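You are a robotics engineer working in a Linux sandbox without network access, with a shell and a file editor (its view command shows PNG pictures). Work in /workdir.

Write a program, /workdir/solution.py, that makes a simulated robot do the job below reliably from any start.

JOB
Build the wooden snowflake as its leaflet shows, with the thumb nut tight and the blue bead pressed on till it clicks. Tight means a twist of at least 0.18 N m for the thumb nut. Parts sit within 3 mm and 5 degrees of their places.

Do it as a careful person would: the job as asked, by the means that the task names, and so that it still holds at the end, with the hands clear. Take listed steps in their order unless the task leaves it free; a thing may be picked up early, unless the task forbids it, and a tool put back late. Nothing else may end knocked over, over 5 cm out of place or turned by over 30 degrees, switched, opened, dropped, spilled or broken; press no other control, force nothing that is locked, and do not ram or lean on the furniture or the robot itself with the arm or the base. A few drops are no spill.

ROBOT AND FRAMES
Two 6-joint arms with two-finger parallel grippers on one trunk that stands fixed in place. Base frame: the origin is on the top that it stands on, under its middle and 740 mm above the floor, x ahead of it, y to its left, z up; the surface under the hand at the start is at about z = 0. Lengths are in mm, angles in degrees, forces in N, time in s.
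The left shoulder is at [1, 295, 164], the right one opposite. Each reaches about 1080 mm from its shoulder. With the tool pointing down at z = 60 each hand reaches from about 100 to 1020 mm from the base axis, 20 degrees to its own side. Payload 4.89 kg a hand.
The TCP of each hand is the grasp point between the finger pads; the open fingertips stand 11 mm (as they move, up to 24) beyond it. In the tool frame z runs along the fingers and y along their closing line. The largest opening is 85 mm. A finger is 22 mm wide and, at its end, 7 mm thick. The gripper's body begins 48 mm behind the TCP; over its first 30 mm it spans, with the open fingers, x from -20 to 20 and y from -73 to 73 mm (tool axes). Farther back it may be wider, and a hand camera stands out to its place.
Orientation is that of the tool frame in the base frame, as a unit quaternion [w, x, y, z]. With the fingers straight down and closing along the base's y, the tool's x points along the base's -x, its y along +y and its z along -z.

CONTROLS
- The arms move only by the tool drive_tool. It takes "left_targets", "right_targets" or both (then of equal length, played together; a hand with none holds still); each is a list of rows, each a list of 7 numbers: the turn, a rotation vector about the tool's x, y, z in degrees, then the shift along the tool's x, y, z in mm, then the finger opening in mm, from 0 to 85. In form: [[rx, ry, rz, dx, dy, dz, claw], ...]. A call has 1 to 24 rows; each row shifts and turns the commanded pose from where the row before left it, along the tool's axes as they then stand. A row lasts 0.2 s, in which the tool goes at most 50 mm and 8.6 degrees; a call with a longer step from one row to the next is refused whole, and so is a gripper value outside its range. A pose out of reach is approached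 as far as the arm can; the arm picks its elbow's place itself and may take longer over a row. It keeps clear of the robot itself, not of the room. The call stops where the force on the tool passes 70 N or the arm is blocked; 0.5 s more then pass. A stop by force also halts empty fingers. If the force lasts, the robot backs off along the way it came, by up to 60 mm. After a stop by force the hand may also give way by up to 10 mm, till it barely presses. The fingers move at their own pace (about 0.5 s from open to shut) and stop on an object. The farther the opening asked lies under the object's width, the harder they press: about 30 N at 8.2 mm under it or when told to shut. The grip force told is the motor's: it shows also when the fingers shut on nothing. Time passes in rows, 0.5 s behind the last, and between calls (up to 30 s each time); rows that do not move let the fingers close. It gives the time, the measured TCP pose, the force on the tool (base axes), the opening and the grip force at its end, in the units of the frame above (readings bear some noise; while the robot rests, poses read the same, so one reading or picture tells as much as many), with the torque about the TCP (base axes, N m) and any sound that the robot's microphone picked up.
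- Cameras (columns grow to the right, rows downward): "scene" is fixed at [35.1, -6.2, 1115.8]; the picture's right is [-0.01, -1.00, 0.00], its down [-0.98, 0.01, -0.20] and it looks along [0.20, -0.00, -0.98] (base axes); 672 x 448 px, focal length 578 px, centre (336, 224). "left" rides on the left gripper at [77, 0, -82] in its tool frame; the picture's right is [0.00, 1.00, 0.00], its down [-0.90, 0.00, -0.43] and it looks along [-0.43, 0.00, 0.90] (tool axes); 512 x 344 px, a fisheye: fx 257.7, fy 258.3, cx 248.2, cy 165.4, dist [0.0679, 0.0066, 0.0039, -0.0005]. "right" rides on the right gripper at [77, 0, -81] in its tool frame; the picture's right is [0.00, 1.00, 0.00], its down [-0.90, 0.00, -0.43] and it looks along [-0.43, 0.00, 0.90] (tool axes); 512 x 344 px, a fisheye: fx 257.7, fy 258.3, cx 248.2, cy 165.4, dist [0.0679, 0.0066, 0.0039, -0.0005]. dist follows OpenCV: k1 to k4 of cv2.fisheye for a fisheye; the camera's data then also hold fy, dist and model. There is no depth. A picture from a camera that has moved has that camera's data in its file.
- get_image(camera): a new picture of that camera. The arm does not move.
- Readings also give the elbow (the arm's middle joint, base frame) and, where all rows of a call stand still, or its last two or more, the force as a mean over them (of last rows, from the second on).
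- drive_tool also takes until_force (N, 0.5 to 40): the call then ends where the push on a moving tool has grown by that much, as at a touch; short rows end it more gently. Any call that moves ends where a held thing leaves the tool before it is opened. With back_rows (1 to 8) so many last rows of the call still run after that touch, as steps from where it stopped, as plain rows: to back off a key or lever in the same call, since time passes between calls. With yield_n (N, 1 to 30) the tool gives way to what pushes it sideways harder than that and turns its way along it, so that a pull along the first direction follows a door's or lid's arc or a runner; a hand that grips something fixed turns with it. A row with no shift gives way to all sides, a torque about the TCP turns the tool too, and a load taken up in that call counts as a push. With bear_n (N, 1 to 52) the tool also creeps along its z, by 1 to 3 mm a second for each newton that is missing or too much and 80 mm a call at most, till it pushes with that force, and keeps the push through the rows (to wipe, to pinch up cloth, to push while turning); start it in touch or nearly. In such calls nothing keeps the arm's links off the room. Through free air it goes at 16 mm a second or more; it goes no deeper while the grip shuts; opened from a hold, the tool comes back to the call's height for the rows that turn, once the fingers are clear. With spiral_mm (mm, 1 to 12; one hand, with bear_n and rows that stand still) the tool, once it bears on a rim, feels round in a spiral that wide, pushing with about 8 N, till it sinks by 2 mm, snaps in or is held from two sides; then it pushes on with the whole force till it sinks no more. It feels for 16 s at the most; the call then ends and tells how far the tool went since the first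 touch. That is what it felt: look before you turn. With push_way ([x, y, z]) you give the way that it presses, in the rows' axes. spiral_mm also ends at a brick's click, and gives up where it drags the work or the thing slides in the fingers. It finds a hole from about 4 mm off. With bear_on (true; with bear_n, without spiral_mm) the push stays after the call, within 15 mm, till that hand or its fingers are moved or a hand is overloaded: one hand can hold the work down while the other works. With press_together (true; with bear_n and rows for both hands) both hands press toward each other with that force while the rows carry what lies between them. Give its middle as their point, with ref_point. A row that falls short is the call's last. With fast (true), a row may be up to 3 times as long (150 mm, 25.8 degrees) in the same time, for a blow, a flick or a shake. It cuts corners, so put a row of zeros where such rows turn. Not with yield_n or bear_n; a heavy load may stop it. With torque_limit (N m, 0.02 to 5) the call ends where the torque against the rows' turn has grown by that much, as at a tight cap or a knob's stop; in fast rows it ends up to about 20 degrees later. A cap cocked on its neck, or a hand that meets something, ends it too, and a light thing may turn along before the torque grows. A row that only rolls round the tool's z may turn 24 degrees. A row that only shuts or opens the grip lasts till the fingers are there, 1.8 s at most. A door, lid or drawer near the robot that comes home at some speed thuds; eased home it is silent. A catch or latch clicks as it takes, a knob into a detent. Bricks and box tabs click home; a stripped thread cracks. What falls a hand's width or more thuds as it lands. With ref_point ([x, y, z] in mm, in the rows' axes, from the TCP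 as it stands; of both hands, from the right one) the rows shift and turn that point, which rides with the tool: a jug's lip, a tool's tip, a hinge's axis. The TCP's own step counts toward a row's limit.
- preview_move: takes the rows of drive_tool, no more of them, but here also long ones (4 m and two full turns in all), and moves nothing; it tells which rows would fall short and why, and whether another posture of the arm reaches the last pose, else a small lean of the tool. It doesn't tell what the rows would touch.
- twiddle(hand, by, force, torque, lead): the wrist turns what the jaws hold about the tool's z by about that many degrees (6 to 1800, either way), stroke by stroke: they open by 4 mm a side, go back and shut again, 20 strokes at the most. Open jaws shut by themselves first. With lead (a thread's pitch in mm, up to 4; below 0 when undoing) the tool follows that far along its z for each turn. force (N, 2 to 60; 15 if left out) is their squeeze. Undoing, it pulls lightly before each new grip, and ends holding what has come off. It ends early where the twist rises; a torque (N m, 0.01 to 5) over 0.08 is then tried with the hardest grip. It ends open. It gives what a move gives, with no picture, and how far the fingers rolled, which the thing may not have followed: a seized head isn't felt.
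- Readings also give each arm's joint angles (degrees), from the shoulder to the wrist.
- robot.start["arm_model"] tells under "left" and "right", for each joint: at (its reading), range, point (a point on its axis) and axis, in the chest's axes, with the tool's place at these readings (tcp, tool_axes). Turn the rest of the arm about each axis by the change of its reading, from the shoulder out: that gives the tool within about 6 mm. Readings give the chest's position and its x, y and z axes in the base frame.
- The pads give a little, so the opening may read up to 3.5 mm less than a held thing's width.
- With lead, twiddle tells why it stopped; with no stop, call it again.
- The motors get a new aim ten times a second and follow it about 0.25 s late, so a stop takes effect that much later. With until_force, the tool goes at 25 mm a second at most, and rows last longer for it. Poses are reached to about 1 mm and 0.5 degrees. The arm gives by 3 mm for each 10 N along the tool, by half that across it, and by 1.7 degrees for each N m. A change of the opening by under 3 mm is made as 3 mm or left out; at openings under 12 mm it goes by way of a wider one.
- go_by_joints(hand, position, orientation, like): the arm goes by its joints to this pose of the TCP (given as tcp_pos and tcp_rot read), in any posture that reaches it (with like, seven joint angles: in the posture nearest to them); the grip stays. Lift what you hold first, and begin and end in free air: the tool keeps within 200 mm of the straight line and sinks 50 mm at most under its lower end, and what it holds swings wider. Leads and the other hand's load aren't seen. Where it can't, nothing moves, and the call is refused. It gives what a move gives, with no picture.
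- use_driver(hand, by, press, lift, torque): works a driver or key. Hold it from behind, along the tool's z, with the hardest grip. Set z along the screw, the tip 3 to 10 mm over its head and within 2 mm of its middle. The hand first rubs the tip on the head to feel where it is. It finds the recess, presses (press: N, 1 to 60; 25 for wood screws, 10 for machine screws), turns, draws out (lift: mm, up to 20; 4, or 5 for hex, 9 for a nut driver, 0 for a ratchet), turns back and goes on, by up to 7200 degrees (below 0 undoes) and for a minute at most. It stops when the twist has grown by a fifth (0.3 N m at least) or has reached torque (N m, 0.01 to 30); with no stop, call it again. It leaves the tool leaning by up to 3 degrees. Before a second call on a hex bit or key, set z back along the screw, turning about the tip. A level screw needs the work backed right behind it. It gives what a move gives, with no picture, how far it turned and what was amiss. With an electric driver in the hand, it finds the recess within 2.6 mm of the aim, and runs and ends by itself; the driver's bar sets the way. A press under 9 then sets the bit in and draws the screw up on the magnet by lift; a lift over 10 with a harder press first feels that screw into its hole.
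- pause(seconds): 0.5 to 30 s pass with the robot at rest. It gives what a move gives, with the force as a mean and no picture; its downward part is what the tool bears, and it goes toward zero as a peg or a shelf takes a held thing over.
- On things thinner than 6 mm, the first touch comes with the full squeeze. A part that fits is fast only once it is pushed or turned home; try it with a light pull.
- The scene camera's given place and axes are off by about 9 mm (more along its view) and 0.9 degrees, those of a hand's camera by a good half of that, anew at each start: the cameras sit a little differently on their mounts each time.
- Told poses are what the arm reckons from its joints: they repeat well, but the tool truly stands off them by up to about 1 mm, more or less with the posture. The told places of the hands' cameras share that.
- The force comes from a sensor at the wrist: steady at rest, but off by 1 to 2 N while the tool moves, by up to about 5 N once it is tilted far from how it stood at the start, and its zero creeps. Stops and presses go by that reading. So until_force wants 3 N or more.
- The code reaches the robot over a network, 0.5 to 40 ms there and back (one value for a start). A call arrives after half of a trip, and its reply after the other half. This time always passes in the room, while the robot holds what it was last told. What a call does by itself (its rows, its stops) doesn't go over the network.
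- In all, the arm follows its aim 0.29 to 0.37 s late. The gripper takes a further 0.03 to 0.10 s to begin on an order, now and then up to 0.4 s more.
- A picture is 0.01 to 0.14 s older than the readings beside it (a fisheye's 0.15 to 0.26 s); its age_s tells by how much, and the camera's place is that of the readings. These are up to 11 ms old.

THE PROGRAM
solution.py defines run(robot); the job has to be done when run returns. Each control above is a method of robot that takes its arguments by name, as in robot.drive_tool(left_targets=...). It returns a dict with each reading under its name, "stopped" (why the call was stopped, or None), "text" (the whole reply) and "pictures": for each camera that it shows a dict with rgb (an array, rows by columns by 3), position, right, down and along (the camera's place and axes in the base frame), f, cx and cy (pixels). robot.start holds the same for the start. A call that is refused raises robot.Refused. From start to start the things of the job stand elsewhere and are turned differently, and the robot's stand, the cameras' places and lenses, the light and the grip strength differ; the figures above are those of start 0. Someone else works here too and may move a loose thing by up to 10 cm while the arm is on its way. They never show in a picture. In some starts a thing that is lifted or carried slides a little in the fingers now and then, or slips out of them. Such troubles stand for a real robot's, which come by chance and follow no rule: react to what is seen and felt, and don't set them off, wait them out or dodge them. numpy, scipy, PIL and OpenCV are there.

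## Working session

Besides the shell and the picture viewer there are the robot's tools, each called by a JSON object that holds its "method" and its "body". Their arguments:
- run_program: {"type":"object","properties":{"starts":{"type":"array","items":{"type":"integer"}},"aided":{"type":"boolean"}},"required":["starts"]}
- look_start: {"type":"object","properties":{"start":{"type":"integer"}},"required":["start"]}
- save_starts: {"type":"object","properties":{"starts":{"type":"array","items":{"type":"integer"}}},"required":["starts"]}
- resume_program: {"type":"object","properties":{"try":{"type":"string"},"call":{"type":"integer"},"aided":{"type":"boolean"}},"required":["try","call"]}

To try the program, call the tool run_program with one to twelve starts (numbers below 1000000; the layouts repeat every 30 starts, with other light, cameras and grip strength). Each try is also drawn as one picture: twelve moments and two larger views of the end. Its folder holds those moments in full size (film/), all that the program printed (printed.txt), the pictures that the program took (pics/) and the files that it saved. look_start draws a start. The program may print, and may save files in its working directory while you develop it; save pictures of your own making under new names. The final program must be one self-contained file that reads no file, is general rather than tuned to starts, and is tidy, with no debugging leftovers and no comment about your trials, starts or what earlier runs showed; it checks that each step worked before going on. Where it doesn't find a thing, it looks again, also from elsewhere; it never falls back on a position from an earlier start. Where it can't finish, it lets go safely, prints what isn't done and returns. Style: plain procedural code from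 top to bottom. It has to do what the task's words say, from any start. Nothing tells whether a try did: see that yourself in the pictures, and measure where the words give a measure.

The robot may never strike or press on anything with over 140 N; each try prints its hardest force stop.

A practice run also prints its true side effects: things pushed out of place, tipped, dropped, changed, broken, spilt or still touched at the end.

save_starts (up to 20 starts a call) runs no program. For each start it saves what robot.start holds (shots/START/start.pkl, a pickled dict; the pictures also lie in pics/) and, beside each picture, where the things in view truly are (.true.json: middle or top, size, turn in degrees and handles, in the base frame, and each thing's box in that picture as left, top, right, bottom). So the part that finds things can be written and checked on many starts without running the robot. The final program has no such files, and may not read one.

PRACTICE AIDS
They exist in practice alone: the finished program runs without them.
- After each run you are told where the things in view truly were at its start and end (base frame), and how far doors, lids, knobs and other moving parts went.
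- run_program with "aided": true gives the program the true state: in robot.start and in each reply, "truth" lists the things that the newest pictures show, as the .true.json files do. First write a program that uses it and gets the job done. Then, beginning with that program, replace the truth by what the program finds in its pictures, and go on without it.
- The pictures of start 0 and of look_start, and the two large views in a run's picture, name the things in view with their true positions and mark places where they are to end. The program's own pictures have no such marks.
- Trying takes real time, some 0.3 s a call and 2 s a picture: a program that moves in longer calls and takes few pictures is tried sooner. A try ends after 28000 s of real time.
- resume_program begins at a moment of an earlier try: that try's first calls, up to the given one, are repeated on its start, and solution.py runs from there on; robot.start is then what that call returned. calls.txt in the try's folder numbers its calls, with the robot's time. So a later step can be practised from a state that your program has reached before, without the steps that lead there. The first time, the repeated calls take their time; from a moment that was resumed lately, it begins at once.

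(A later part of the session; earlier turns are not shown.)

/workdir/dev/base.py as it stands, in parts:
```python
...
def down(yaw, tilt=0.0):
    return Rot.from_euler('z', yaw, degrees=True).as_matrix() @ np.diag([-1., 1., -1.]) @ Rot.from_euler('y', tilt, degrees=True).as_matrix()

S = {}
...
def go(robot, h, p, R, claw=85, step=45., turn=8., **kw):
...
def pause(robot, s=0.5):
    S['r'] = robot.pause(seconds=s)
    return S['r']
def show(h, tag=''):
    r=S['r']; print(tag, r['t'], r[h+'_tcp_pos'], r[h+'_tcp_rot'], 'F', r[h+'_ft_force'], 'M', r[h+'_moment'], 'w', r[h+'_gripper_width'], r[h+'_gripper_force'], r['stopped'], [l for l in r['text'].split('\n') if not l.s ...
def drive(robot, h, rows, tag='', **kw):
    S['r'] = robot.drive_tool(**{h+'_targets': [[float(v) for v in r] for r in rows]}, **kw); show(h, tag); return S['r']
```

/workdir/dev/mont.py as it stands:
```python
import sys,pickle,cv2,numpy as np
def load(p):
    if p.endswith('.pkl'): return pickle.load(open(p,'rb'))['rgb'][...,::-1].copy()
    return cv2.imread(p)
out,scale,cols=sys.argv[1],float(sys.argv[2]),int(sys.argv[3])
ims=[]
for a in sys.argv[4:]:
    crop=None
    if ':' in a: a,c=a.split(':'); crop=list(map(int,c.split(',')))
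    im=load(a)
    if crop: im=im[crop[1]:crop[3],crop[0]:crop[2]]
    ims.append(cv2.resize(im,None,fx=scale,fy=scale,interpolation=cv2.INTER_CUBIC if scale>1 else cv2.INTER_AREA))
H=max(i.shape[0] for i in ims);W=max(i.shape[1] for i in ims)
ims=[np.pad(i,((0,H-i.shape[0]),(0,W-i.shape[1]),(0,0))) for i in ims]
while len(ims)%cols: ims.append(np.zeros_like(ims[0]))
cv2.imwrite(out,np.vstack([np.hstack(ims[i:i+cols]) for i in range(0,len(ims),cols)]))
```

```bash
cd /workdir; cat > dev/vis0.py <<'E'
import pickle, numpy as np, cv2
from scipy.spatial.transform import Rotation as Rot
from scipy.ndimage import map_coordinates
from scipy.optimize import least_squares
def load(p): return pickle.load(open(p,'rb'))
def cam_of(pic, d=np.zeros(6)):
    R=np.array([pic['right'],pic['down'],pic['along']]).T
    u,s,vt=np.linalg.svd(R); R=u@vt
    return np.array(pic['position'])+R@d[:3], R@Rot.from_rotvec(np.radians(d[3:6])).as_matrix()
def project(pic,P,d=np.zeros(6)):
    c,R=cam_of(pic,d); q=(P-c)@R
    r=np.hypot(q[...,0],q[...,1])+1e-9; th=np.arctan2(r,q[...,2]); k=pic['dist']; t2=th*th
    td=th*(1+t2*(k[0]+t2*(k[1]+t2*(k[2]+t2*k[3]))))
    fs=1+(d[6] if len(d)>6 else 0)
    return np.stack([pic['cx']+fs*pic['f']*td*q[...,0]/r, pic['cy']+fs*pic['fy']*td*q[...,1]/r],-1)
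def rectify(pic,c,z,half,res,d=np.zeros(6),yaw=0):
    a=np.arange(-half,half+1e-6,res); X,Y=np.meshgrid(a,-a)
    cs,sn=np.cos(np.radians(yaw)),np.sin(np.radians(yaw))
    P=np.stack([c[0]+cs*X-sn*Y,c[1]+sn*X+cs*Y,0*X+z],-1)
    uv=project(pic,P,d).astype(np.float32)
    return cv2.remap(pic['rgb'],uv[...,0],uv[...,1],cv2.INTER_CUBIC)
E
cat > dev/t1.py <<'E'
from vis0 import *
D='../runs/005_start0/'
ims=[rectify(load(D+f'h{k}.pkl'),(204,95),12,75,0.3,yaw=72) for k in (0,2,4,6,8,10)]
cv2.imwrite('../pics/a.png',np.vstack([np.hstack(ims[:3]),np.hstack(ims[3:])])[...,::-1])
E
cd dev; python3 t1.py
```

```text
(no output)
```

View /workdir/pics/a.png

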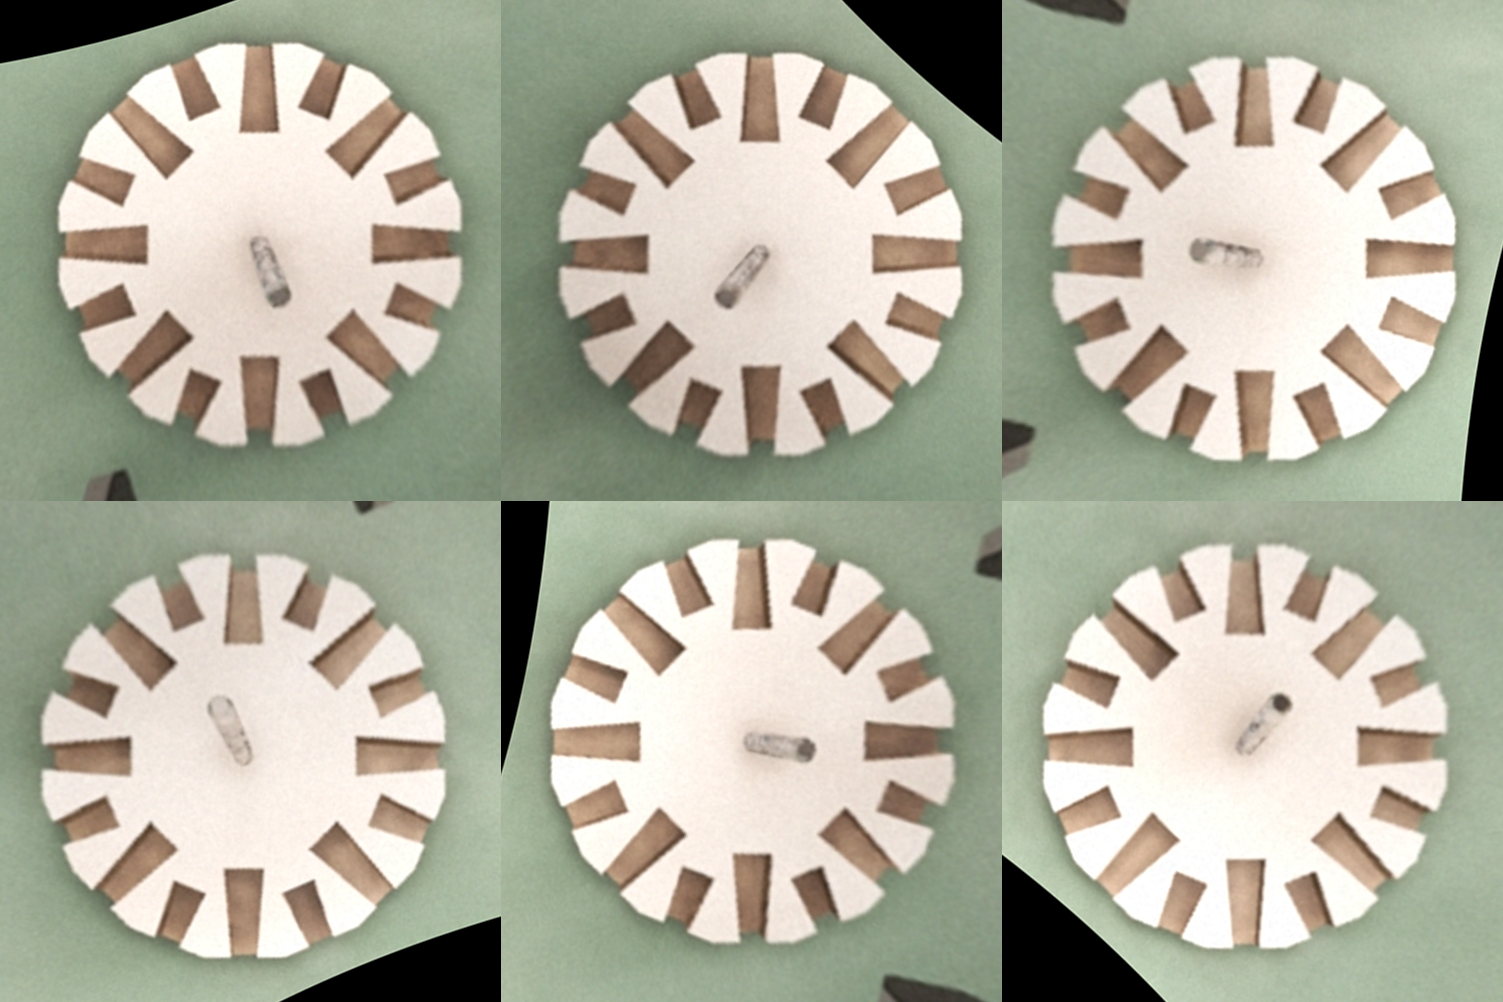

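```bash
cd /workdir/dev; cat >> vis0.py <<'E'
def edge_pts(poly,z,step=1.5,trim=1.2,skip=()):
    P=[];T=[];I=[]
    for i in range(len(poly)):
        if i in skip: continue
        a,b=np.array(poly[i],float),np.array(poly[(i+1)%len(poly)],float)
        L=np.linalg.norm(b-a)
        if L<2*trim: continue
        n=max(1,int((L-2*trim)/step)+1)
        for s in (np.linspace(trim/L,1-trim/L,n) if n>1 else [0.5]):
            P.append([*(a+s*(b-a)),z]);T.append([*((b-a)/L),0]);I.append((i,s))
    return np.array(P),np.array(T),I
def pts_from(poly,z,I):
    poly=np.array(poly,float); i=np.array([a for a,b in I]); s=np.array([b for a,b in I])[:,None]
    a=poly[i]; b=poly[(i+1)%len(poly)]
    P=a+s*(b-a); T=(b-a)/np.linalg.norm(b-a,axis=1)[:,None]
    return np.c_[P,np.full(len(P),z)],np.c_[T,np.zeros(len(P))]
def place(P,x,y,yaw,vec=False):
    R=Rot.from_euler('z',yaw,degrees=True).as_matrix()
    return P@R.T+(0 if vec else np.array([x,y,0]))
def measure(pic,P,T,d,w,gray=None):
    g=pic.setdefault('g',cv2.GaussianBlur(pic['rgb'].astype(np.float32).mean(2),(0,0),0.5))
    uv=project(pic,P,d); t=project(pic,P+0.2*T,d)-uv; t/=np.linalg.norm(t,axis=1)[:,None]
    n=np.c_[-t[:,1],t[:,0]]
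    o=project(pic,P+0.2*np.c_[T[:,1],-T[:,0],0*T[:,0]],d)-uv
    n*=np.sign((n*o).sum(1))[:,None]
    s=np.arange(-w-1.5,w+1.51,0.25)
    q=uv[:,None]+s[None,:,None]*n[:,None]
    v=map_coordinates(g,[q[...,1],q[...,0]],order=1,mode='nearest')
    gr=v[:,:-4]-v[:,4:]; sm=s[2:-2]
    k=np.argmax(gr[:,4:-4],1)+4; r=np.arange(len(P))
    idx=k[:,None]+np.arange(-4,5); gw=np.clip(gr[r[:,None],idx]-0.5*gr[r,k][:,None],0,None)
    off=(gw*sm[idx]).sum(1)/(gw.sum(1)+1e-9)
    ok=(gr[r,k]>12)&(uv[:,0]>4)&(uv[:,0]<507)&(uv[:,1]>4)&(uv[:,1]<339)&(np.abs(off)<w-0.1)
    ok&=~((uv[:,1]>203)&((uv[:,0]<175)|(uv[:,0]>333)))
    return uv+off[:,None]*n,n,ok
E
cat > t2.py <<'E'
from vis0 import *
D='../runs/005_start0/'
pics=[load(D+f'h{k}.pkl') for k in range(16)]
def hub_poly(s):
    A,ri,wi,wo,ri2,wi2,wo2,A2,rc=s
    poly=[]
    for k in range(16):
        a=np.radians(22.5*k); c,sn=np.cos(a),np.sin(a)
        r,w1,w2,AA=(ri,wi,wo,A) if k%2==0 else (ri2,wi2,wo2,A2)
        for x,y in ((AA,-w2/2),(r,-w1/2),(r,w1/2),(AA,w2/2),(rc*np.cos(np.pi/16),rc*np.sin(np.pi/16))):
            poly.append((c*x-sn*y,sn*x+c*y))
    return poly
s0=np.array([60,34,11.6,8,42,10.5,8,60,61.2])
_,_,I=edge_pts(hub_poly(s0),12)
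# per-image free fit first
def fit_one(pic,z=12):
    x=np.array([204,95,72.,0,z])
    best=None
    for w in (9,6,4,3,2.5):
        P,T=pts_from(hub_poly(s0),x[4],I)
        m,n,ok=measure(pic,place(P,*x[:3]),place(T,*x[:3],True),np.zeros(6),w)
        def f(x):
            P,T=pts_from(hub_poly(s0),x[4],I)
            return (((m-project(pic,place(P,*x[:3])))*n).sum(1)-x[3])[ok]
        r=least_squares(f,x,loss='soft_l1',f_scale=0.3); x=r.x
    return x,m,n,ok,np.median(np.abs(r.fun))
obs=[]
for p in pics:
    x,m,n,ok,e=fit_one(p); print(np.round(x,2),ok.sum(),round(e,3)); obs.append((m,n,ok))
N=len(pics)
def f(v):
    x=v[:4]; d=v[4:11]; s=v[11:20]; b=v[20:20+N]; e=v[20+N:].reshape(N,3)
    P,T=pts_from(hub_poly(s),x[3],I); W=place(P,*x[:3]); out=[]
    for i,(p,(m,n,ok)) in enumerate(zip(pics,obs)):
        out.append((((m-project(p,W+e[i],d))*n).sum(1)-b[i])[ok])
    return np.concatenate(out+[e.ravel()*1.0,[d[6]*1e4]])
v=np.r_[204,95,72,12,np.zeros(7),s0,np.zeros(N),np.zeros(3*N)]
r=least_squares(f,v,loss='soft_l1',f_scale=0.3,x_scale='jac',max_nfev=25); v=r.x
np.set_printoptions(precision=2,suppress=True,linewidth=150)
print('pose',v[:4],'d',v[4:11],'shape',v[11:20],'bias',v[20:20+N],np.median(np.abs(r.fun))); print(v[20+N:].reshape(N,3).T)
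E
time python3 t2.py
```

```text
[2.0303e+02 9.8190e+01 7.2140e+01 1.2000e-01 1.2370e+01] 664 0.151
[2.0203e+02 9.8140e+01 7.2140e+01 1.0000e-01 1.4470e+01] 664 0.144
[2.0582e+02 9.7350e+01 7.2150e+01 1.2000e-01 1.2300e+01] 664 0.145
[2.0512e+02 9.8300e+01 7.2140e+01 1.5000e-01 1.4000e+01] 664 0.139
[2.0659e+02 9.4890e+01 7.2140e+01 1.6000e-01 1.2350e+01] 664 0.144
[2.069e+02 9.543e+01 7.214e+01 1.600e-01 1.429e+01] 664 0.133
[2.0497e+02 9.2640e+01 7.2150e+01 1.1000e-01 1.2650e+01] 664 0.15
[2.0562e+02 9.2790e+01 7.2140e+01 1.8000e-01 1.4270e+01] 664 0.148
[2.0115e+02 9.6000e+01 7.2130e+01 1.5000e-01 1.2530e+01] 664 0.141
[2.0042e+02 9.5220e+01 7.2140e+01 1.5000e-01 1.4510e+01] 664 0.124
[2.0215e+02 9.3180e+01 7.2140e+01 1.6000e-01 1.2660e+01] 664 0.151
[2.0226e+02 9.2530e+01 7.2150e+01 1.7000e-01 1.4480e+01] 664 0.127
[2.0542e+02 9.8080e+01 7.2150e+01 1.0000e-01 1.2050e+01] 351 0.175
[2.0229e+02 9.7700e+01 7.2090e+01 1.8000e-01 1.1910e+01] 654 0.159
[2.0374e+02 1.0060e+02 7.2160e+01 9.0000e-02 1.1180e+01] 563 0.166
[2.0393e+02 9.5590e+01 7.2120e+01 1.2000e-01 1.1780e+01] 557 0.188
pose [203.8   95.34  72.26  12.53] d [-2.61  1.02 -4.76 -0.17 -0.04 -0.14  0.  ] shape [62.03 34.57 12.57  8.26 43.58 10.94  8.22 62.03 63.26] bias [0.24 0.2  0.24 0.24 0.28 0.25 0.24 0.27 0.27 0.24 0.28 0.26 0.24 0.29 0.24 0.26] 0.090651097625092
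[[ 0.12 -0.05  0.15 -0.19  0.02 -0.12  0.06 -0.12  0.12 -0.14  0.24 -0.04 -0.03  0.03  0.05 -0.09]
 [ 0.13  0.05 -0.12  0.09  0.11 -0.05 -0.13 -0.    0.04 -0.01 -0.05  0.01 -0.03 -0.28  0.07  0.12]
 [-0.06  0.13 -0.13 -0.31 -0.13 -0.05  0.22 -0.07  0.07  0.15  0.22  0.15  0.02 -0.09 -0.21  0.07]]
real	0m6.469s
user	0m9.942s
sys	0m0.136s
```

```bash
cd /workdir/dev; cat > t3.py <<'E'
from vis0 import *
D='../runs/005_start0/'
d=np.array([-2.61,1.02,-4.76,-0.17,-0.04,-0.14])
def avg(n,c,yaw,ks,half,res,z=12.4):
    return np.median([rectify(load(D+f'{n}{k}.pkl'),c,z,half,res,d,yaw=yaw) for k in ks],0).astype(np.uint8)
a=avg('l',(285,280),3,[0,2,4,6,1],65,0.1)[400:900]
b=avg('s',(394,92),179,[0,2,4,6,1,3,5,7],65,0.1)[480:820]
im=np.vstack([a,b]).copy()
for x in range(50,1300,100): cv2.line(im,(x,0),(x,15),(255,0,0)); cv2.putText(im,str((x-650)//10),(x-10,30),0,0.4,(255,0,0))
cv2.imwrite('../pics/a.png',im[...,::-1])
E
python3 t3.py
```

```text
(no output)
```

View /workdir/pics/a.png

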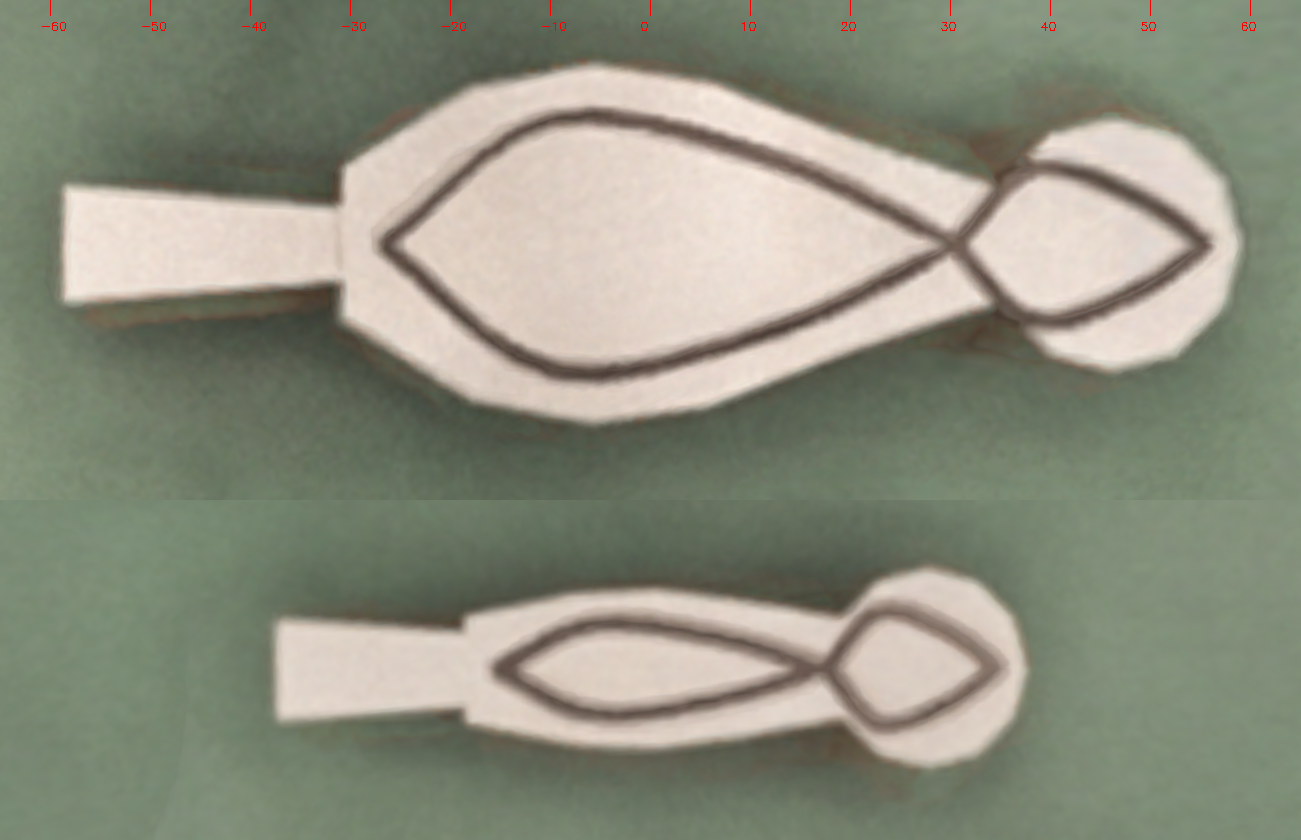

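```bash
cd /workdir/dev; cat > t4.py <<'E'
from vis0 import *
np.set_printoptions(precision=2,suppress=True,linewidth=170)
D='../runs/005_start0/'
d=np.array([-2.61,1.02,-4.76,-0.17,-0.04,-0.14])
def poly_of(s):
    h=s[:-2].reshape(-1,2); cx,r=s[-2:]
    head=[(cx+r*np.cos(a),r*np.sin(a)) for a in np.radians(np.arange(-120,121,30))]
    return [(x,-y) for x,y in h]+head+[(x,y) for x,y in h[::-1]]
for n,c,s0 in (('l',(285,280.4,3),[-58.6,5.85,-31,3.7,-31,7.8,-18,15.6,-5.5,18,7,15.8,21,10.2,34,6.2,46.4,12.6]),('s',(394,92.2,179),[-37.4,5,-18.6,3.7,-18.6,5.3,-8.5,7.5,0.5,8,9.5,7,19,5.3,27.6,10])):
    s0=np.array(s0,float); k=(len(s0)-2)//2
    pics=[load(D+f'{n}{j}.pkl') for j in range(8)]; N=8
    _,_,I=edge_pts(poly_of(s0),12,step=1,trim=1.0,skip=(k-1,k+8))
    v=np.r_[c,12.4,s0,np.zeros(2*N),0.25]
    for it in range(3):
        x=v[:4]; s=v[4:4+len(s0)]; e=np.c_[v[4+len(s0):-1].reshape(N,2),np.zeros(N)]
        P,T=pts_from(poly_of(s),x[3],I)
        obs=[measure(p,place(P,*x[:3])+e[i],place(T,*x[:3],True),d,2.5) for i,p in enumerate(pics)]
        def f(v):
            x=v[:4]; s=v[4:4+len(s0)]; e=np.c_[v[4+len(s0):-1].reshape(N,2),np.zeros(N)]
            P,T=pts_from(poly_of(s),x[3],I); W=place(P,*x[:3])
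            return np.concatenate([(((m-project(p,W+e[i],d))*nn).sum(1)-0.25)[ok] for i,(p,(m,nn,ok)) in enumerate(zip(pics,obs))]+[e.ravel(),0.05*(s-s0),[10*(s[0]+s[-1]+s[-2]), 5*(s[2]-s[4])]])
        r=least_squares(f,v,loss='soft_l1',f_scale=0.3,x_scale='jac',max_nfev=25); v=r.x
    print(n,v[:4],np.median(np.abs(r.fun))); print(v[4:4+len(s0)].reshape(-1,2).tolist().__repr__() and np.round(v[4:4+len(s0)].reshape(-1,2),2).tolist()); print(v[4+len(s0):-1].reshape(N,2).T)
E
python3 t4.py; cd ../runs/005_start0;  python3 ../../dev/mont.py ../../pics/a.png 1.5 3 w85.pkl:90,140,420,344 w60.pkl:90,140,420,344 w40.pkl:90,140,420,344 w25.pkl:90,140,420,344 w15.pkl:90,140,420,344 w0.pkl:90,140,420,344
```

```text
l [285.03 280.66   2.96  12.51] 0.0900084069670598
[[-58.67, 5.79], [-30.82, 3.61], [-30.82, 7.49], [-17.84, 15.44], [-5.8, 17.73], [6.13, 15.99], [20.0, 10.53], [33.96, 5.9], [46.15, 12.52]]
[[ 0.04  0.02  0.12  0.13 -0.09 -0.1  -0.31  0.11]
 [-0.06 -0.2   0.2   0.35 -0.05 -0.25 -0.08  0.18]]
s [393.92  91.84 179.17  12.58] 0.10531535687481555
[[-37.34, 4.97], [-18.27, 3.59], [-18.27, 5.28], [-7.55, 7.43], [0.52, 7.83], [10.75, 6.41], [18.93, 4.88], [27.52, 9.83]]
[[-0.05 -0.18 -0.08  0.2   0.1  -0.07 -0.07  0.19]
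 [ 0.16 -0.04 -0.01 -0.08 -0.14  0.01  0.05  0.06]]
```

View /workdir/pics/a.png

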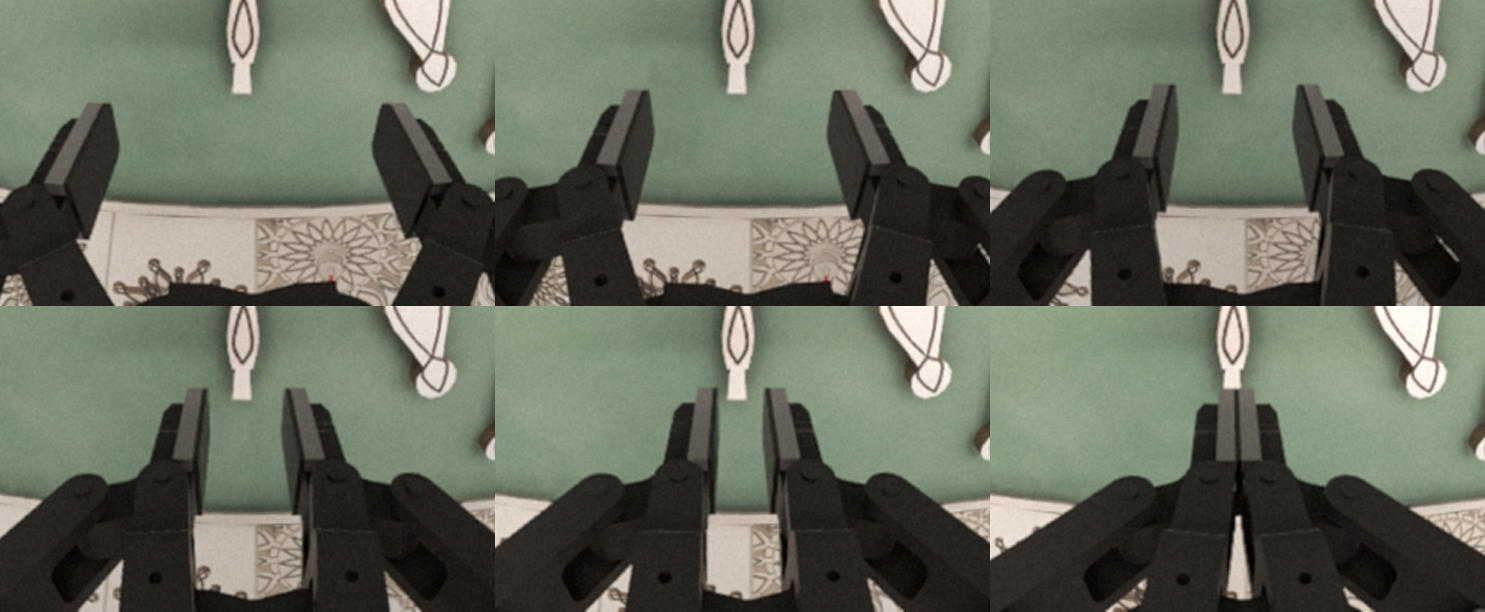

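```bash
cd /workdir; cat > dev/e3.py <<'E'
def run(robot):
    S['r'] = robot.start
    h='left'
    log=[]
    def st(row,tag,n=1,**kw):
        r=S['r']=robot.drive_tool(left_targets=[[*map(float,row),40.0]]*n,**kw)
        log.append((tag,row,n,r[h+'_tcp_pos'],r[h+'_tcp_rot'],r[h+'_joint angles']))
    go(robot, h, [330, 0, 100], down(0),claw=40)
    for ax in (3,4,5):
        for sg,n in ((1,22),(-1,14)):
            for i in range(n):
                row=[0]*6; row[ax]=0.2*sg; st(row,f'a{ax}')
    for ax in (2,0):
        for sg,n in ((1,16),(-1,16)):
            for i in range(n):
                row=[0]*6; row[ax]=0.1*sg; st(row,f'a{ax}')
    go(robot, h, [330, 0, 100], down(30),claw=40)
    for i in range(25): st([0,0,0,0,0.2,0],'y30')
    for i in range(15): st([0,0,0,0,0.2,0],'y30u',until_force=10)
    for i in range(15): st([0,0,0,0,0.2,0],'y30y',yield_n=20)
    pickle.dump(log,open('log.pkl','wb'))
    for w in (85,50,36,20,0):
        go(robot, h, [330, 0, 35], down(0),claw=w); drive(robot,h,[[0,0,0,0,0,0,w]]*3)
        drive(robot,h,[[0,0,0,0,0,1.2,w]]*24,f'touch{w}',until_force=4); pause(robot); show(h)
        for i in range(3): drive(robot,h,[[0,0,0,0,0,1,w]],'push')
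E
cat dev/base.py dev/e3.py > solution.py
```

```text
(no output)
```

{"method": "run_program", "body": {"starts": [0]}}

```text
start 0: the program ran to its end; ended at 249 s after 264 calls; force stops 0; side effects: none; picture: runs/006_start0/film.png
truly, at the start (base frame, mm): snowflake hub middle [204.0, 95.0, 25.0], turned 72.0 degrees; long snowflake arm middle [285.0, 280.0, 6.0], turned 3.0 degrees; short snowflake arm middle [126.0, -282.0, 6.0], turned 117.0 degrees; long snowflake arm middle [378.0, 181.0, 6.0], turned 25.0 degrees; short snowflake arm middle [439.0, -131.0, 6.0], turned -92.0 degrees; long snowflake arm middle [306.0, 422.0, 6.0], turned -63.0 degrees; short snowflake arm middle [241.0, -280.0, 6.0], turned -22.0 degrees; long snowflake arm middle [157.0, 316.0, 6.0], turned 109.0 degrees; short snowflake arm middle [339.0, -398.0, 6.0], turned 145.0 degrees; long snowflake arm middle [429.0, 273.0, 6.0], turned -7.0 degrees; short snowflake arm middle [348.0, -84.0, 6.0], turned 153.0 degrees; long snowflake arm middle [432.0, 337.0, 6.0], turned 5.0 degrees; short snowflake arm middle [394.0, 92.0, 6.0], turned 179.0 degrees; long snowflake arm middle [521.0, 399.0, 6.0], turned 1.0 degrees; short snowflake arm middle [312.0, -183.0, 6.0], turned 80.0 degrees; long snowflake arm middle [514.0, 476.0, 6.0], turned 16.0 degrees
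truly, at the end (base frame, mm): snowflake hub middle [204.0, 95.0, 25.0], turned 72.0 degrees; long snowflake arm middle [285.0, 280.0, 6.0], turned 3.0 degrees; short snowflake arm middle [126.0, -282.0, 6.0], turned 117.0 degrees; long snowflake arm middle [378.0, 181.0, 6.0], turned 25.0 degrees; short snowflake arm middle [439.0, -131.0, 6.0], turned -92.0 degrees; long snowflake arm middle [306.0, 422.0, 6.0], turned -63.0 degrees; short snowflake arm middle [241.0, -280.0, 6.0], turned -22.0 degrees; long snowflake arm middle [157.0, 316.0, 6.0], turned 109.0 degrees; short snowflake arm middle [339.0, -398.0, 6.0], turned 145.0 degrees; long snowflake arm middle [429.0, 273.0, 6.0], turned -7.0 degrees; short snowflake arm middle [348.0, -84.0, 6.0], turned 153.0 degrees; long snowflake arm middle [432.0, 337.0, 6.0], turned 5.0 degrees; short snowflake arm middle [394.0, 92.0, 6.0], turned 179.0 degrees; long snowflake arm middle [521.0, 399.0, 6.0], turned 1.0 degrees; short snowflake arm middle [312.0, -183.0, 6.0], turned 80.0 degrees; long snowflake arm middle [514.0, 476.0, 6.0], turned 16.0 degrees
001] F [-0.2, 0.9, 2.5] M [-0.08, 0.04, 0.0] w 36.0 0.0 None []
push 231.2 [330.6, 0.5, 23.4] [0.0, 0.001, 1.0, 0.0] F [-1.0, 1.3, 5.3] M [-0.06, 0.04, 0.02] w 36.0 0.1 None []
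push 232.1 [330.6, 0.4, 23.4] [0.0, 0.001, 1.0, 0.0] F [-1.6, 1.8, 7.9] M [-0.03, 0.04, 0.02] w 36.3 0.6 None []
left go [330   0  35] err [-0.6  0.3 -3. ] [ 0.    0.   -0.11] stop None t 233.6 F [0.0, 0.5, -0.7] w 20.5 0.1 [] 0.92
 234.9 [329.4, 0.3, 32.0] [0.0, 0.001, 1.0, 0.0] F [-0.1, 0.1, -0.2] M [-0.02, -0.01, -0.02] w 20.5 0.0 None []
touch20 237.1 [329.4, 0.0, 24.7] [0.0, 0.001, 1.0, 0.0] F [0.0, 0.0, 0.3] M [0.0, -0.03, 0.0] w 20.5 0.0 stopped in row 8 (left hand): the force on the tool changed by as much as was asked; the commanded pose now lies on the row's line, as far along as the tool got ["stopped in row 8 (left hand): the force on the tool changed by as much as was asked; the commanded pose now lies on the row's line, as far along as the tool got"]
 238.1 [329.4, 0.0, 24.7] [0.0, 0.001, 1.0, 0.0] F [0.0, 0.1, 0.1] M [-0.01, -0.02, 0.0] w 20.5 0.0 None []
push 238.9 [329.4, 0.0, 24.6] [0.0, 0.001, 1.0, -0.001] F [-0.3, 0.9, 2.3] M [-0.07, 0.01, 0.0] w 20.5 0.0 None []
push 239.8 [329.4, 0.0, 24.6] [0.0, 0.001, 1.0, 0.0] F [-1.0, 1.4, 5.4] M [-0.01, 0.02, 0.0] w 20.5 0.0 None []
push 240.7 [329.4, -0.1, 24.6] [0.0, 0.001, 1.0, 0.0] F [-1.6, 1.7, 8.1] M [0.0, 0.02, 0.02] w 20.5 0.2 None []
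left go [330   0  35] err [ 0.3  0.1 -3. ] [ 0.    0.   -0.11] stop None t 242.2 F [0.5, 0.2, 0.0] w 0.0 23.0 [] 1.33
 243.5 [330.3, 0.1, 32.0] [0.0, 0.001, 1.0, 0.0] F [0.5, 0.0, -0.5] M [0.0, 0.06, -0.03] w 0.0 22.8 None []
touch0 245.7 [330.4, -0.1, 24.3] [0.0, 0.001, 1.0, 0.0] F [0.8, -0.3, 0.3] M [0.04, 0.08, 0.0] w 0.0 22.2 stopped in row 8 (left hand): the force on the tool changed by as much as was asked; the commanded pose now lies on the row's line, as far along as the tool got ["stopped in row 8 (left hand): the force on the tool changed by as much as was asked; the commanded pose now lies on the row's line, as far along as the tool got"]
 246.8 [330.4, -0.1, 24.3] [0.0, 0.001, 1.0, 0.0] F [0.4, 0.0, 0.0] M [0.0, 0.06, 0.0] w 0.0 22.9 None []
push 247.6 [330.4, -0.1, 24.3] [0.0, 0.001, 1.0, 0.0] F [0.0, 0.6, 2.6] M [0.01, 0.07, 0.0] w 0.0 22.6 None []
push 248.5 [330.4, -0.1, 24.3] [0.0, 0.001, 1.0, 0.0] F [-0.5, 1.0, 5.8] M [0.05, 0.09, -0.01] w 0.0 22.4 None []
push 249.4 [330.4, -0.1, 24.3] [0.0, 0.001, 1.0, 0.0] F [-1.5, 1.7, 8.3] M [0.03, 0.05, 0.0] w 0.0 22.5 None []
```

```bash
cd /workdir; d=$(ls -d runs/* | tail -1); python3 - $d <<'E'
import pickle,sys,itertools,numpy as np
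from scipy.spatial.transform import Rotation as Rot
log=pickle.load(open(sys.argv[1]+'/log.pkl','rb'))
for tag,g in itertools.groupby(log,key=lambda e:e[0]):
    g=list(g); print(tag)
    P=np.array([e[3] for e in g]); 
    E=np.array([Rot.from_matrix(Rot.from_quat([*e[4][1:],e[4][0]]).as_matrix()@np.diag([-1,1,-1])).as_euler('xyz',degrees=True) for e in g])
    if tag in('a2','a0'):
        for k in range(3): print(' '.join(f'{v:.1f}' for v in E[:,k]))
    else:
        for k in range(3): print(' '.join(f'{v:.1f}' for v in P[:,k]-[330,0,100][k]))
E
```

```text
a3
-0.6 -0.6 -0.6 -0.6 -1.6 -1.6 -1.6 -1.6 -1.6 -2.7 -2.7 -2.7 -2.7 -2.7 -2.7 -3.6 -3.5 -3.5 -3.5 -3.5 -4.4 -4.4 -4.4 -4.4 -4.4 -4.4 -3.5 -3.5 -3.5 -3.5 -3.5 -2.5 -2.5 -2.5 -2.5 -2.5
0.2 0.2 0.2 0.2 0.3 0.3 0.3 0.3 0.3 0.0 0.0 0.0 0.0 0.1 0.1 0.1 0.2 0.2 0.2 0.2 0.2 0.2 0.1 0.1 0.1 0.1 0.2 0.2 0.2 0.2 0.2 0.1 0.1 0.1 0.1 0.1
-0.1 -0.1 -0.1 -0.1 -0.1 -0.1 -0.1 -0.1 -0.1 -0.5 -0.4 -0.5 -0.5 -0.5 -0.5 -0.2 -0.2 -0.2 -0.2 -0.2 0.5 0.5 0.5 0.5 0.5 0.5 0.5 0.4 0.4 0.4 0.4 0.2 0.2 0.2 0.2 0.2
a4
-2.5 -2.5 -2.5 -2.5 -1.6 -1.7 -1.7 -1.7 -1.8 -1.8 -1.8 -1.8 -1.8 -1.5 -1.5 -1.5 -1.5 -1.5 -1.6 -1.7 -1.7 -1.7 -1.7 -1.7 -1.7 -1.7 -1.8 -1.7 -1.7 -1.7 -1.7 -1.8 -1.8 -1.8 -1.8 -1.8
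0.1 0.1 0.1 0.1 1.0 1.0 1.0 1.0 1.9 1.9 1.9 1.9 1.9 3.0 3.0 3.0 3.0 3.0 4.0 4.0 4.0 4.0 4.0 4.0 4.0 4.0 2.9 2.9 2.9 2.9 2.9 2.0 2.0 2.0 2.0 2.0
0.2 0.2 0.2 0.2 0.2 0.2 0.2 0.2 0.1 0.0 0.0 0.0 0.0 0.0 0.0 0.0 0.0 0.0 0.1 0.1 0.1 0.1 0.1 0.1 0.1 0.1 -0.1 -0.1 -0.1 -0.1 -0.1 0.0 0.0 0.0 0.0 0.0
a5
-1.7 -1.7 -1.8 -1.8 -1.8 -1.9 -1.9 -1.9 -1.9 -1.8 -1.9 -1.9 -1.9 -1.9 -1.7 -1.7 -1.7 -1.7 -1.7 -1.9 -1.9 -1.9 -1.9 -1.9 -1.9 -1.8 -1.8 -1.8 -1.8 -1.8 -1.7 -1.7 -1.7 -1.7 -1.7 -1.8
2.0 2.0 2.0 2.0 2.0 2.1 2.1 2.1 2.1 1.9 2.0 2.0 2.0 2.0 2.2 2.3 2.3 2.3 2.3 2.0 2.0 2.0 2.0 2.0 2.0 2.0 2.0 2.0 2.0 2.0 2.0 2.0 2.0 2.0 2.0 1.9
0.0 0.0 0.0 0.0 -1.0 -1.1 -1.1 -1.1 -1.1 -2.2 -2.2 -2.2 -2.2 -2.2 -3.0 -3.0 -3.0 -3.0 -3.0 -4.2 -4.3 -4.2 -4.2 -4.2 -4.2 -3.2 -3.2 -3.2 -3.2 -3.2 -2.1 -2.1 -2.1 -2.1 -2.1 -1.4
a2
-0.1 -0.1 -0.1 -0.1 -0.1 -0.1 -0.1 -0.1 -0.1 -0.1 -0.1 -0.1 -0.1 -0.1 -0.1 -0.1 -0.1 -0.1 -0.1 -0.1 -0.1 -0.1 -0.1 -0.1 -0.1 -0.1 -0.1 -0.1 -0.1 -0.1 -0.1 -0.1
0.0 0.0 -0.0 -0.0 -0.0 -0.0 -0.0 -0.0 -0.0 -0.0 -0.0 -0.0 -0.0 -0.0 -0.0 -0.0 -0.0 -0.0 -0.0 -0.0 -0.0 -0.0 -0.0 -0.0 -0.0 -0.0 -0.0 -0.0 -0.0 -0.0 -0.0 0.0
0.1 0.1 -0.3 -0.3 -0.3 -0.3 -0.3 -0.9 -0.9 -0.9 -0.9 -0.9 -1.4 -1.4 -1.4 -1.4 -1.4 -1.4 -1.4 -1.4 -1.4 -0.9 -0.9 -0.9 -0.9 -0.9 -0.5 -0.5 -0.5 -0.5 -0.5 0.1
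a0
-0.1 -0.1 -0.1 -0.1 -0.6 -0.6 -0.6 -0.6 -0.6 -1.1 -1.1 -1.1 -1.1 -1.1 -1.6 -1.6 -1.6 -1.6 -1.1 -1.1 -1.1 -1.1 -1.1 -0.6 -0.6 -0.6 -0.6 -0.6 -0.1 -0.1 -0.1 -0.1
0.0 0.0 0.0 0.0 0.0 0.0 0.0 0.0 0.0 0.0 0.0 0.0 0.0 0.0 0.0 0.0 0.0 0.0 0.0 0.0 0.0 0.0 0.0 0.0 0.0 0.0 0.0 0.0 0.0 0.0 0.0 0.0
0.1 0.1 0.1 0.1 0.1 0.1 0.1 0.1 0.1 0.1 0.1 0.1 0.1 0.1 0.1 0.1 0.1 0.1 0.1 0.1 0.1 0.1 0.1 0.1 0.1 0.1 0.1 0.1 0.1 0.1 0.1 0.1
y30
0.3 0.4 0.4 0.4 0.4 0.4 0.4 -0.8 -0.8 -0.8 -0.8 -0.8 -0.8 -0.8 -0.8 -0.8 -0.8 -0.8 -1.9 -1.8 -1.9 -1.9 -1.9 -1.9 -1.9
0.1 0.8 0.8 0.8 0.8 0.8 0.8 2.0 2.0 2.0 2.0 2.0 2.0 2.9 2.9 2.9 2.9 2.9 2.8 3.9 3.9 3.9 3.9 3.9 3.9
0.0 0.0 0.1 0.0 0.0 0.0 0.0 0.1 0.1 0.1 0.1 0.1 0.1 -0.1 -0.1 -0.1 -0.1 -0.1 -0.2 0.0 0.0 0.0 0.0 0.0 0.0
y30u
-1.9 -2.0 -1.9 -3.0 -3.0 -3.0 -2.9 -3.0 -3.0 -3.0 -3.0 -2.8 -2.9 -4.0 -3.7
5.0 5.0 5.0 5.0 5.0 5.0 6.0 6.0 6.0 6.0 6.0 6.9 6.9 6.9 6.8
-0.3 -0.3 -0.3 -0.2 -0.2 -0.2 -0.2 -0.3 -0.2 -0.2 -0.2 -0.4 -0.4 0.7 0.5
y30y
-3.7 -3.7 -3.9 -3.9 -3.9 -4.7 -4.7 -4.5 -4.5 -4.5 -4.5 -4.5 -4.5 -4.9 -4.9
6.8 6.8 8.0 7.9 7.9 7.8 7.8 8.8 8.7 8.7 8.7 8.7 8.7 10.0 9.9
0.5 0.5 0.4 0.4 0.4 0.5 0.5 0.4 0.5 0.5 0.5 0.5 0.5 0.5 0.5
```

```bash
cd /workdir; ls runs; grep -E "^(touch|push|left go)" runs/006_start0/printed.txt | cut -c1-125
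```

```text
003_start2
004_start0
005_start0
006_start0
left go [330   0 100] err [-0.9  0.2 -0.2] [-0.11 -0.11  0.11] stop None t 2.3 F [0.4, -0.1, -0.3] w 39.9 0.1 [] 1.32
left go [330   0 100] err [ 0.2 -0.1  0. ] [ 0.   0.  -0.2] stop None t 154.4 F [0.4, 0.5, -0.3] w 39.9 0.1 [] 0.87
left go [330   0  35] err [-0.5  0.1  0. ] [0.34 0.11 0.23] stop None t 204.0 F [0.3, -0.2, -0.4] w 84.8 0.0 [] 0.88
touch85 210.3 [329.9, -0.3, 11.6] [0.0, -0.003, 1.0, 0.001] F [0.3, 0.9, 1.4] M [-0.06, 0.0, 0.02] w 84.8 0.2 stopped in row 
push 212.2 [329.9, -0.4, 11.4] [0.0, -0.003, 1.0, 0.0] F [-0.1, 0.5, 2.0] M [-0.1, -0.03, 0.0] w 85.1 0.9 None []
push 213.1 [329.9, -0.5, 11.2] [0.0, -0.003, 1.0, 0.0] F [-0.2, 1.0, 4.8] M [-0.12, 0.04, 0.0] w 85.5 1.8 None []
push 214.0 [329.9, -0.6, 11.2] [0.0, -0.003, 1.0, 0.0] F [-1.4, 1.9, 8.0] M [-0.09, -0.02, 0.01] w 85.5 1.7 None []
left go [330   0  35] err [-0.6  0.5 -2.8] [-0.11  0.   -0.11] stop None t 215.5 F [0.2, -0.4, 0.3] w 49.5 0.1 [] 0.95
touch50 219.6 [329.5, 0.2, 21.6] [0.0, 0.001, 1.0, -0.001] F [0.4, 0.1, 0.4] M [-0.01, 0.03, 0.01] w 49.5 0.2 stopped in row 
push 221.4 [329.5, 0.1, 21.6] [0.0, 0.001, 1.0, -0.001] F [-0.1, 0.4, 2.9] M [0.03, 0.04, 0.0] w 49.5 0.0 None []
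push 222.3 [329.5, 0.1, 21.6] [0.0, 0.001, 1.0, -0.001] F [-0.5, 1.1, 5.3] M [0.01, 0.09, 0.0] w 50.2 0.7 None []
push 223.2 [329.5, -0.1, 21.5] [0.0, 0.001, 1.0, 0.0] F [-1.0, 0.9, 8.1] M [0.1, 0.09, 0.01] w 50.2 1.1 None []
left go [330   0  35] err [ 0.3  0.7 -3.1] [ 0.    0.   -0.11] stop None t 224.7 F [0.8, 0.0, -0.6] w 36.0 0.0 [] 0.9
touch36 228.4 [330.6, 0.5, 23.5] [0.0, 0.001, 1.0, 0.0] F [0.4, 0.3, 0.4] M [-0.04, 0.04, 0.02] w 36.0 0.1 stopped in row 9 (
push 230.3 [330.6, 0.5, 23.5] [0.0, 0.001, 1.0, -0.001] F [-0.2, 0.9, 2.5] M [-0.08, 0.04, 0.0] w 36.0 0.0 None []
push 231.2 [330.6, 0.5, 23.4] [0.0, 0.001, 1.0, 0.0] F [-1.0, 1.3, 5.3] M [-0.06, 0.04, 0.02] w 36.0 0.1 None []
push 232.1 [330.6, 0.4, 23.4] [0.0, 0.001, 1.0, 0.0] F [-1.6, 1.8, 7.9] M [-0.03, 0.04, 0.02] w 36.3 0.6 None []
left go [330   0  35] err [-0.6  0.3 -3. ] [ 0.    0.   -0.11] stop None t 233.6 F [0.0, 0.5, -0.7] w 20.5 0.1 [] 0.92
touch20 237.1 [329.4, 0.0, 24.7] [0.0, 0.001, 1.0, 0.0] F [0.0, 0.0, 0.3] M [0.0, -0.03, 0.0] w 20.5 0.0 stopped in row 8 (le
push 238.9 [329.4, 0.0, 24.6] [0.0, 0.001, 1.0, -0.001] F [-0.3, 0.9, 2.3] M [-0.07, 0.01, 0.0] w 20.5 0.0 None []
push 239.8 [329.4, 0.0, 24.6] [0.0, 0.001, 1.0, 0.0] F [-1.0, 1.4, 5.4] M [-0.01, 0.02, 0.0] w 20.5 0.0 None []
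push 240.7 [329.4, -0.1, 24.6] [0.0, 0.001, 1.0, 0.0] F [-1.6, 1.7, 8.1] M [0.0, 0.02, 0.02] w 20.5 0.2 None []
left go [330   0  35] err [ 0.3  0.1 -3. ] [ 0.    0.   -0.11] stop None t 242.2 F [0.5, 0.2, 0.0] w 0.0 23.0 [] 1.33
touch0 245.7 [330.4, -0.1, 24.3] [0.0, 0.001, 1.0, 0.0] F [0.8, -0.3, 0.3] M [0.04, 0.08, 0.0] w 0.0 22.2 stopped in row 8 (l
push 247.6 [330.4, -0.1, 24.3] [0.0, 0.001, 1.0, 0.0] F [0.0, 0.6, 2.6] M [0.01, 0.07, 0.0] w 0.0 22.6 None []
push 248.5 [330.4, -0.1, 24.3] [0.0, 0.001, 1.0, 0.0] F [-0.5, 1.0, 5.8] M [0.05, 0.09, -0.01] w 0.0 22.4 None []
push 249.4 [330.4, -0.1, 24.3] [0.0, 0.001, 1.0, 0.0] F [-1.5, 1.7, 8.3] M [0.03, 0.05, 0.0] w 0.0 22.5 None []
```

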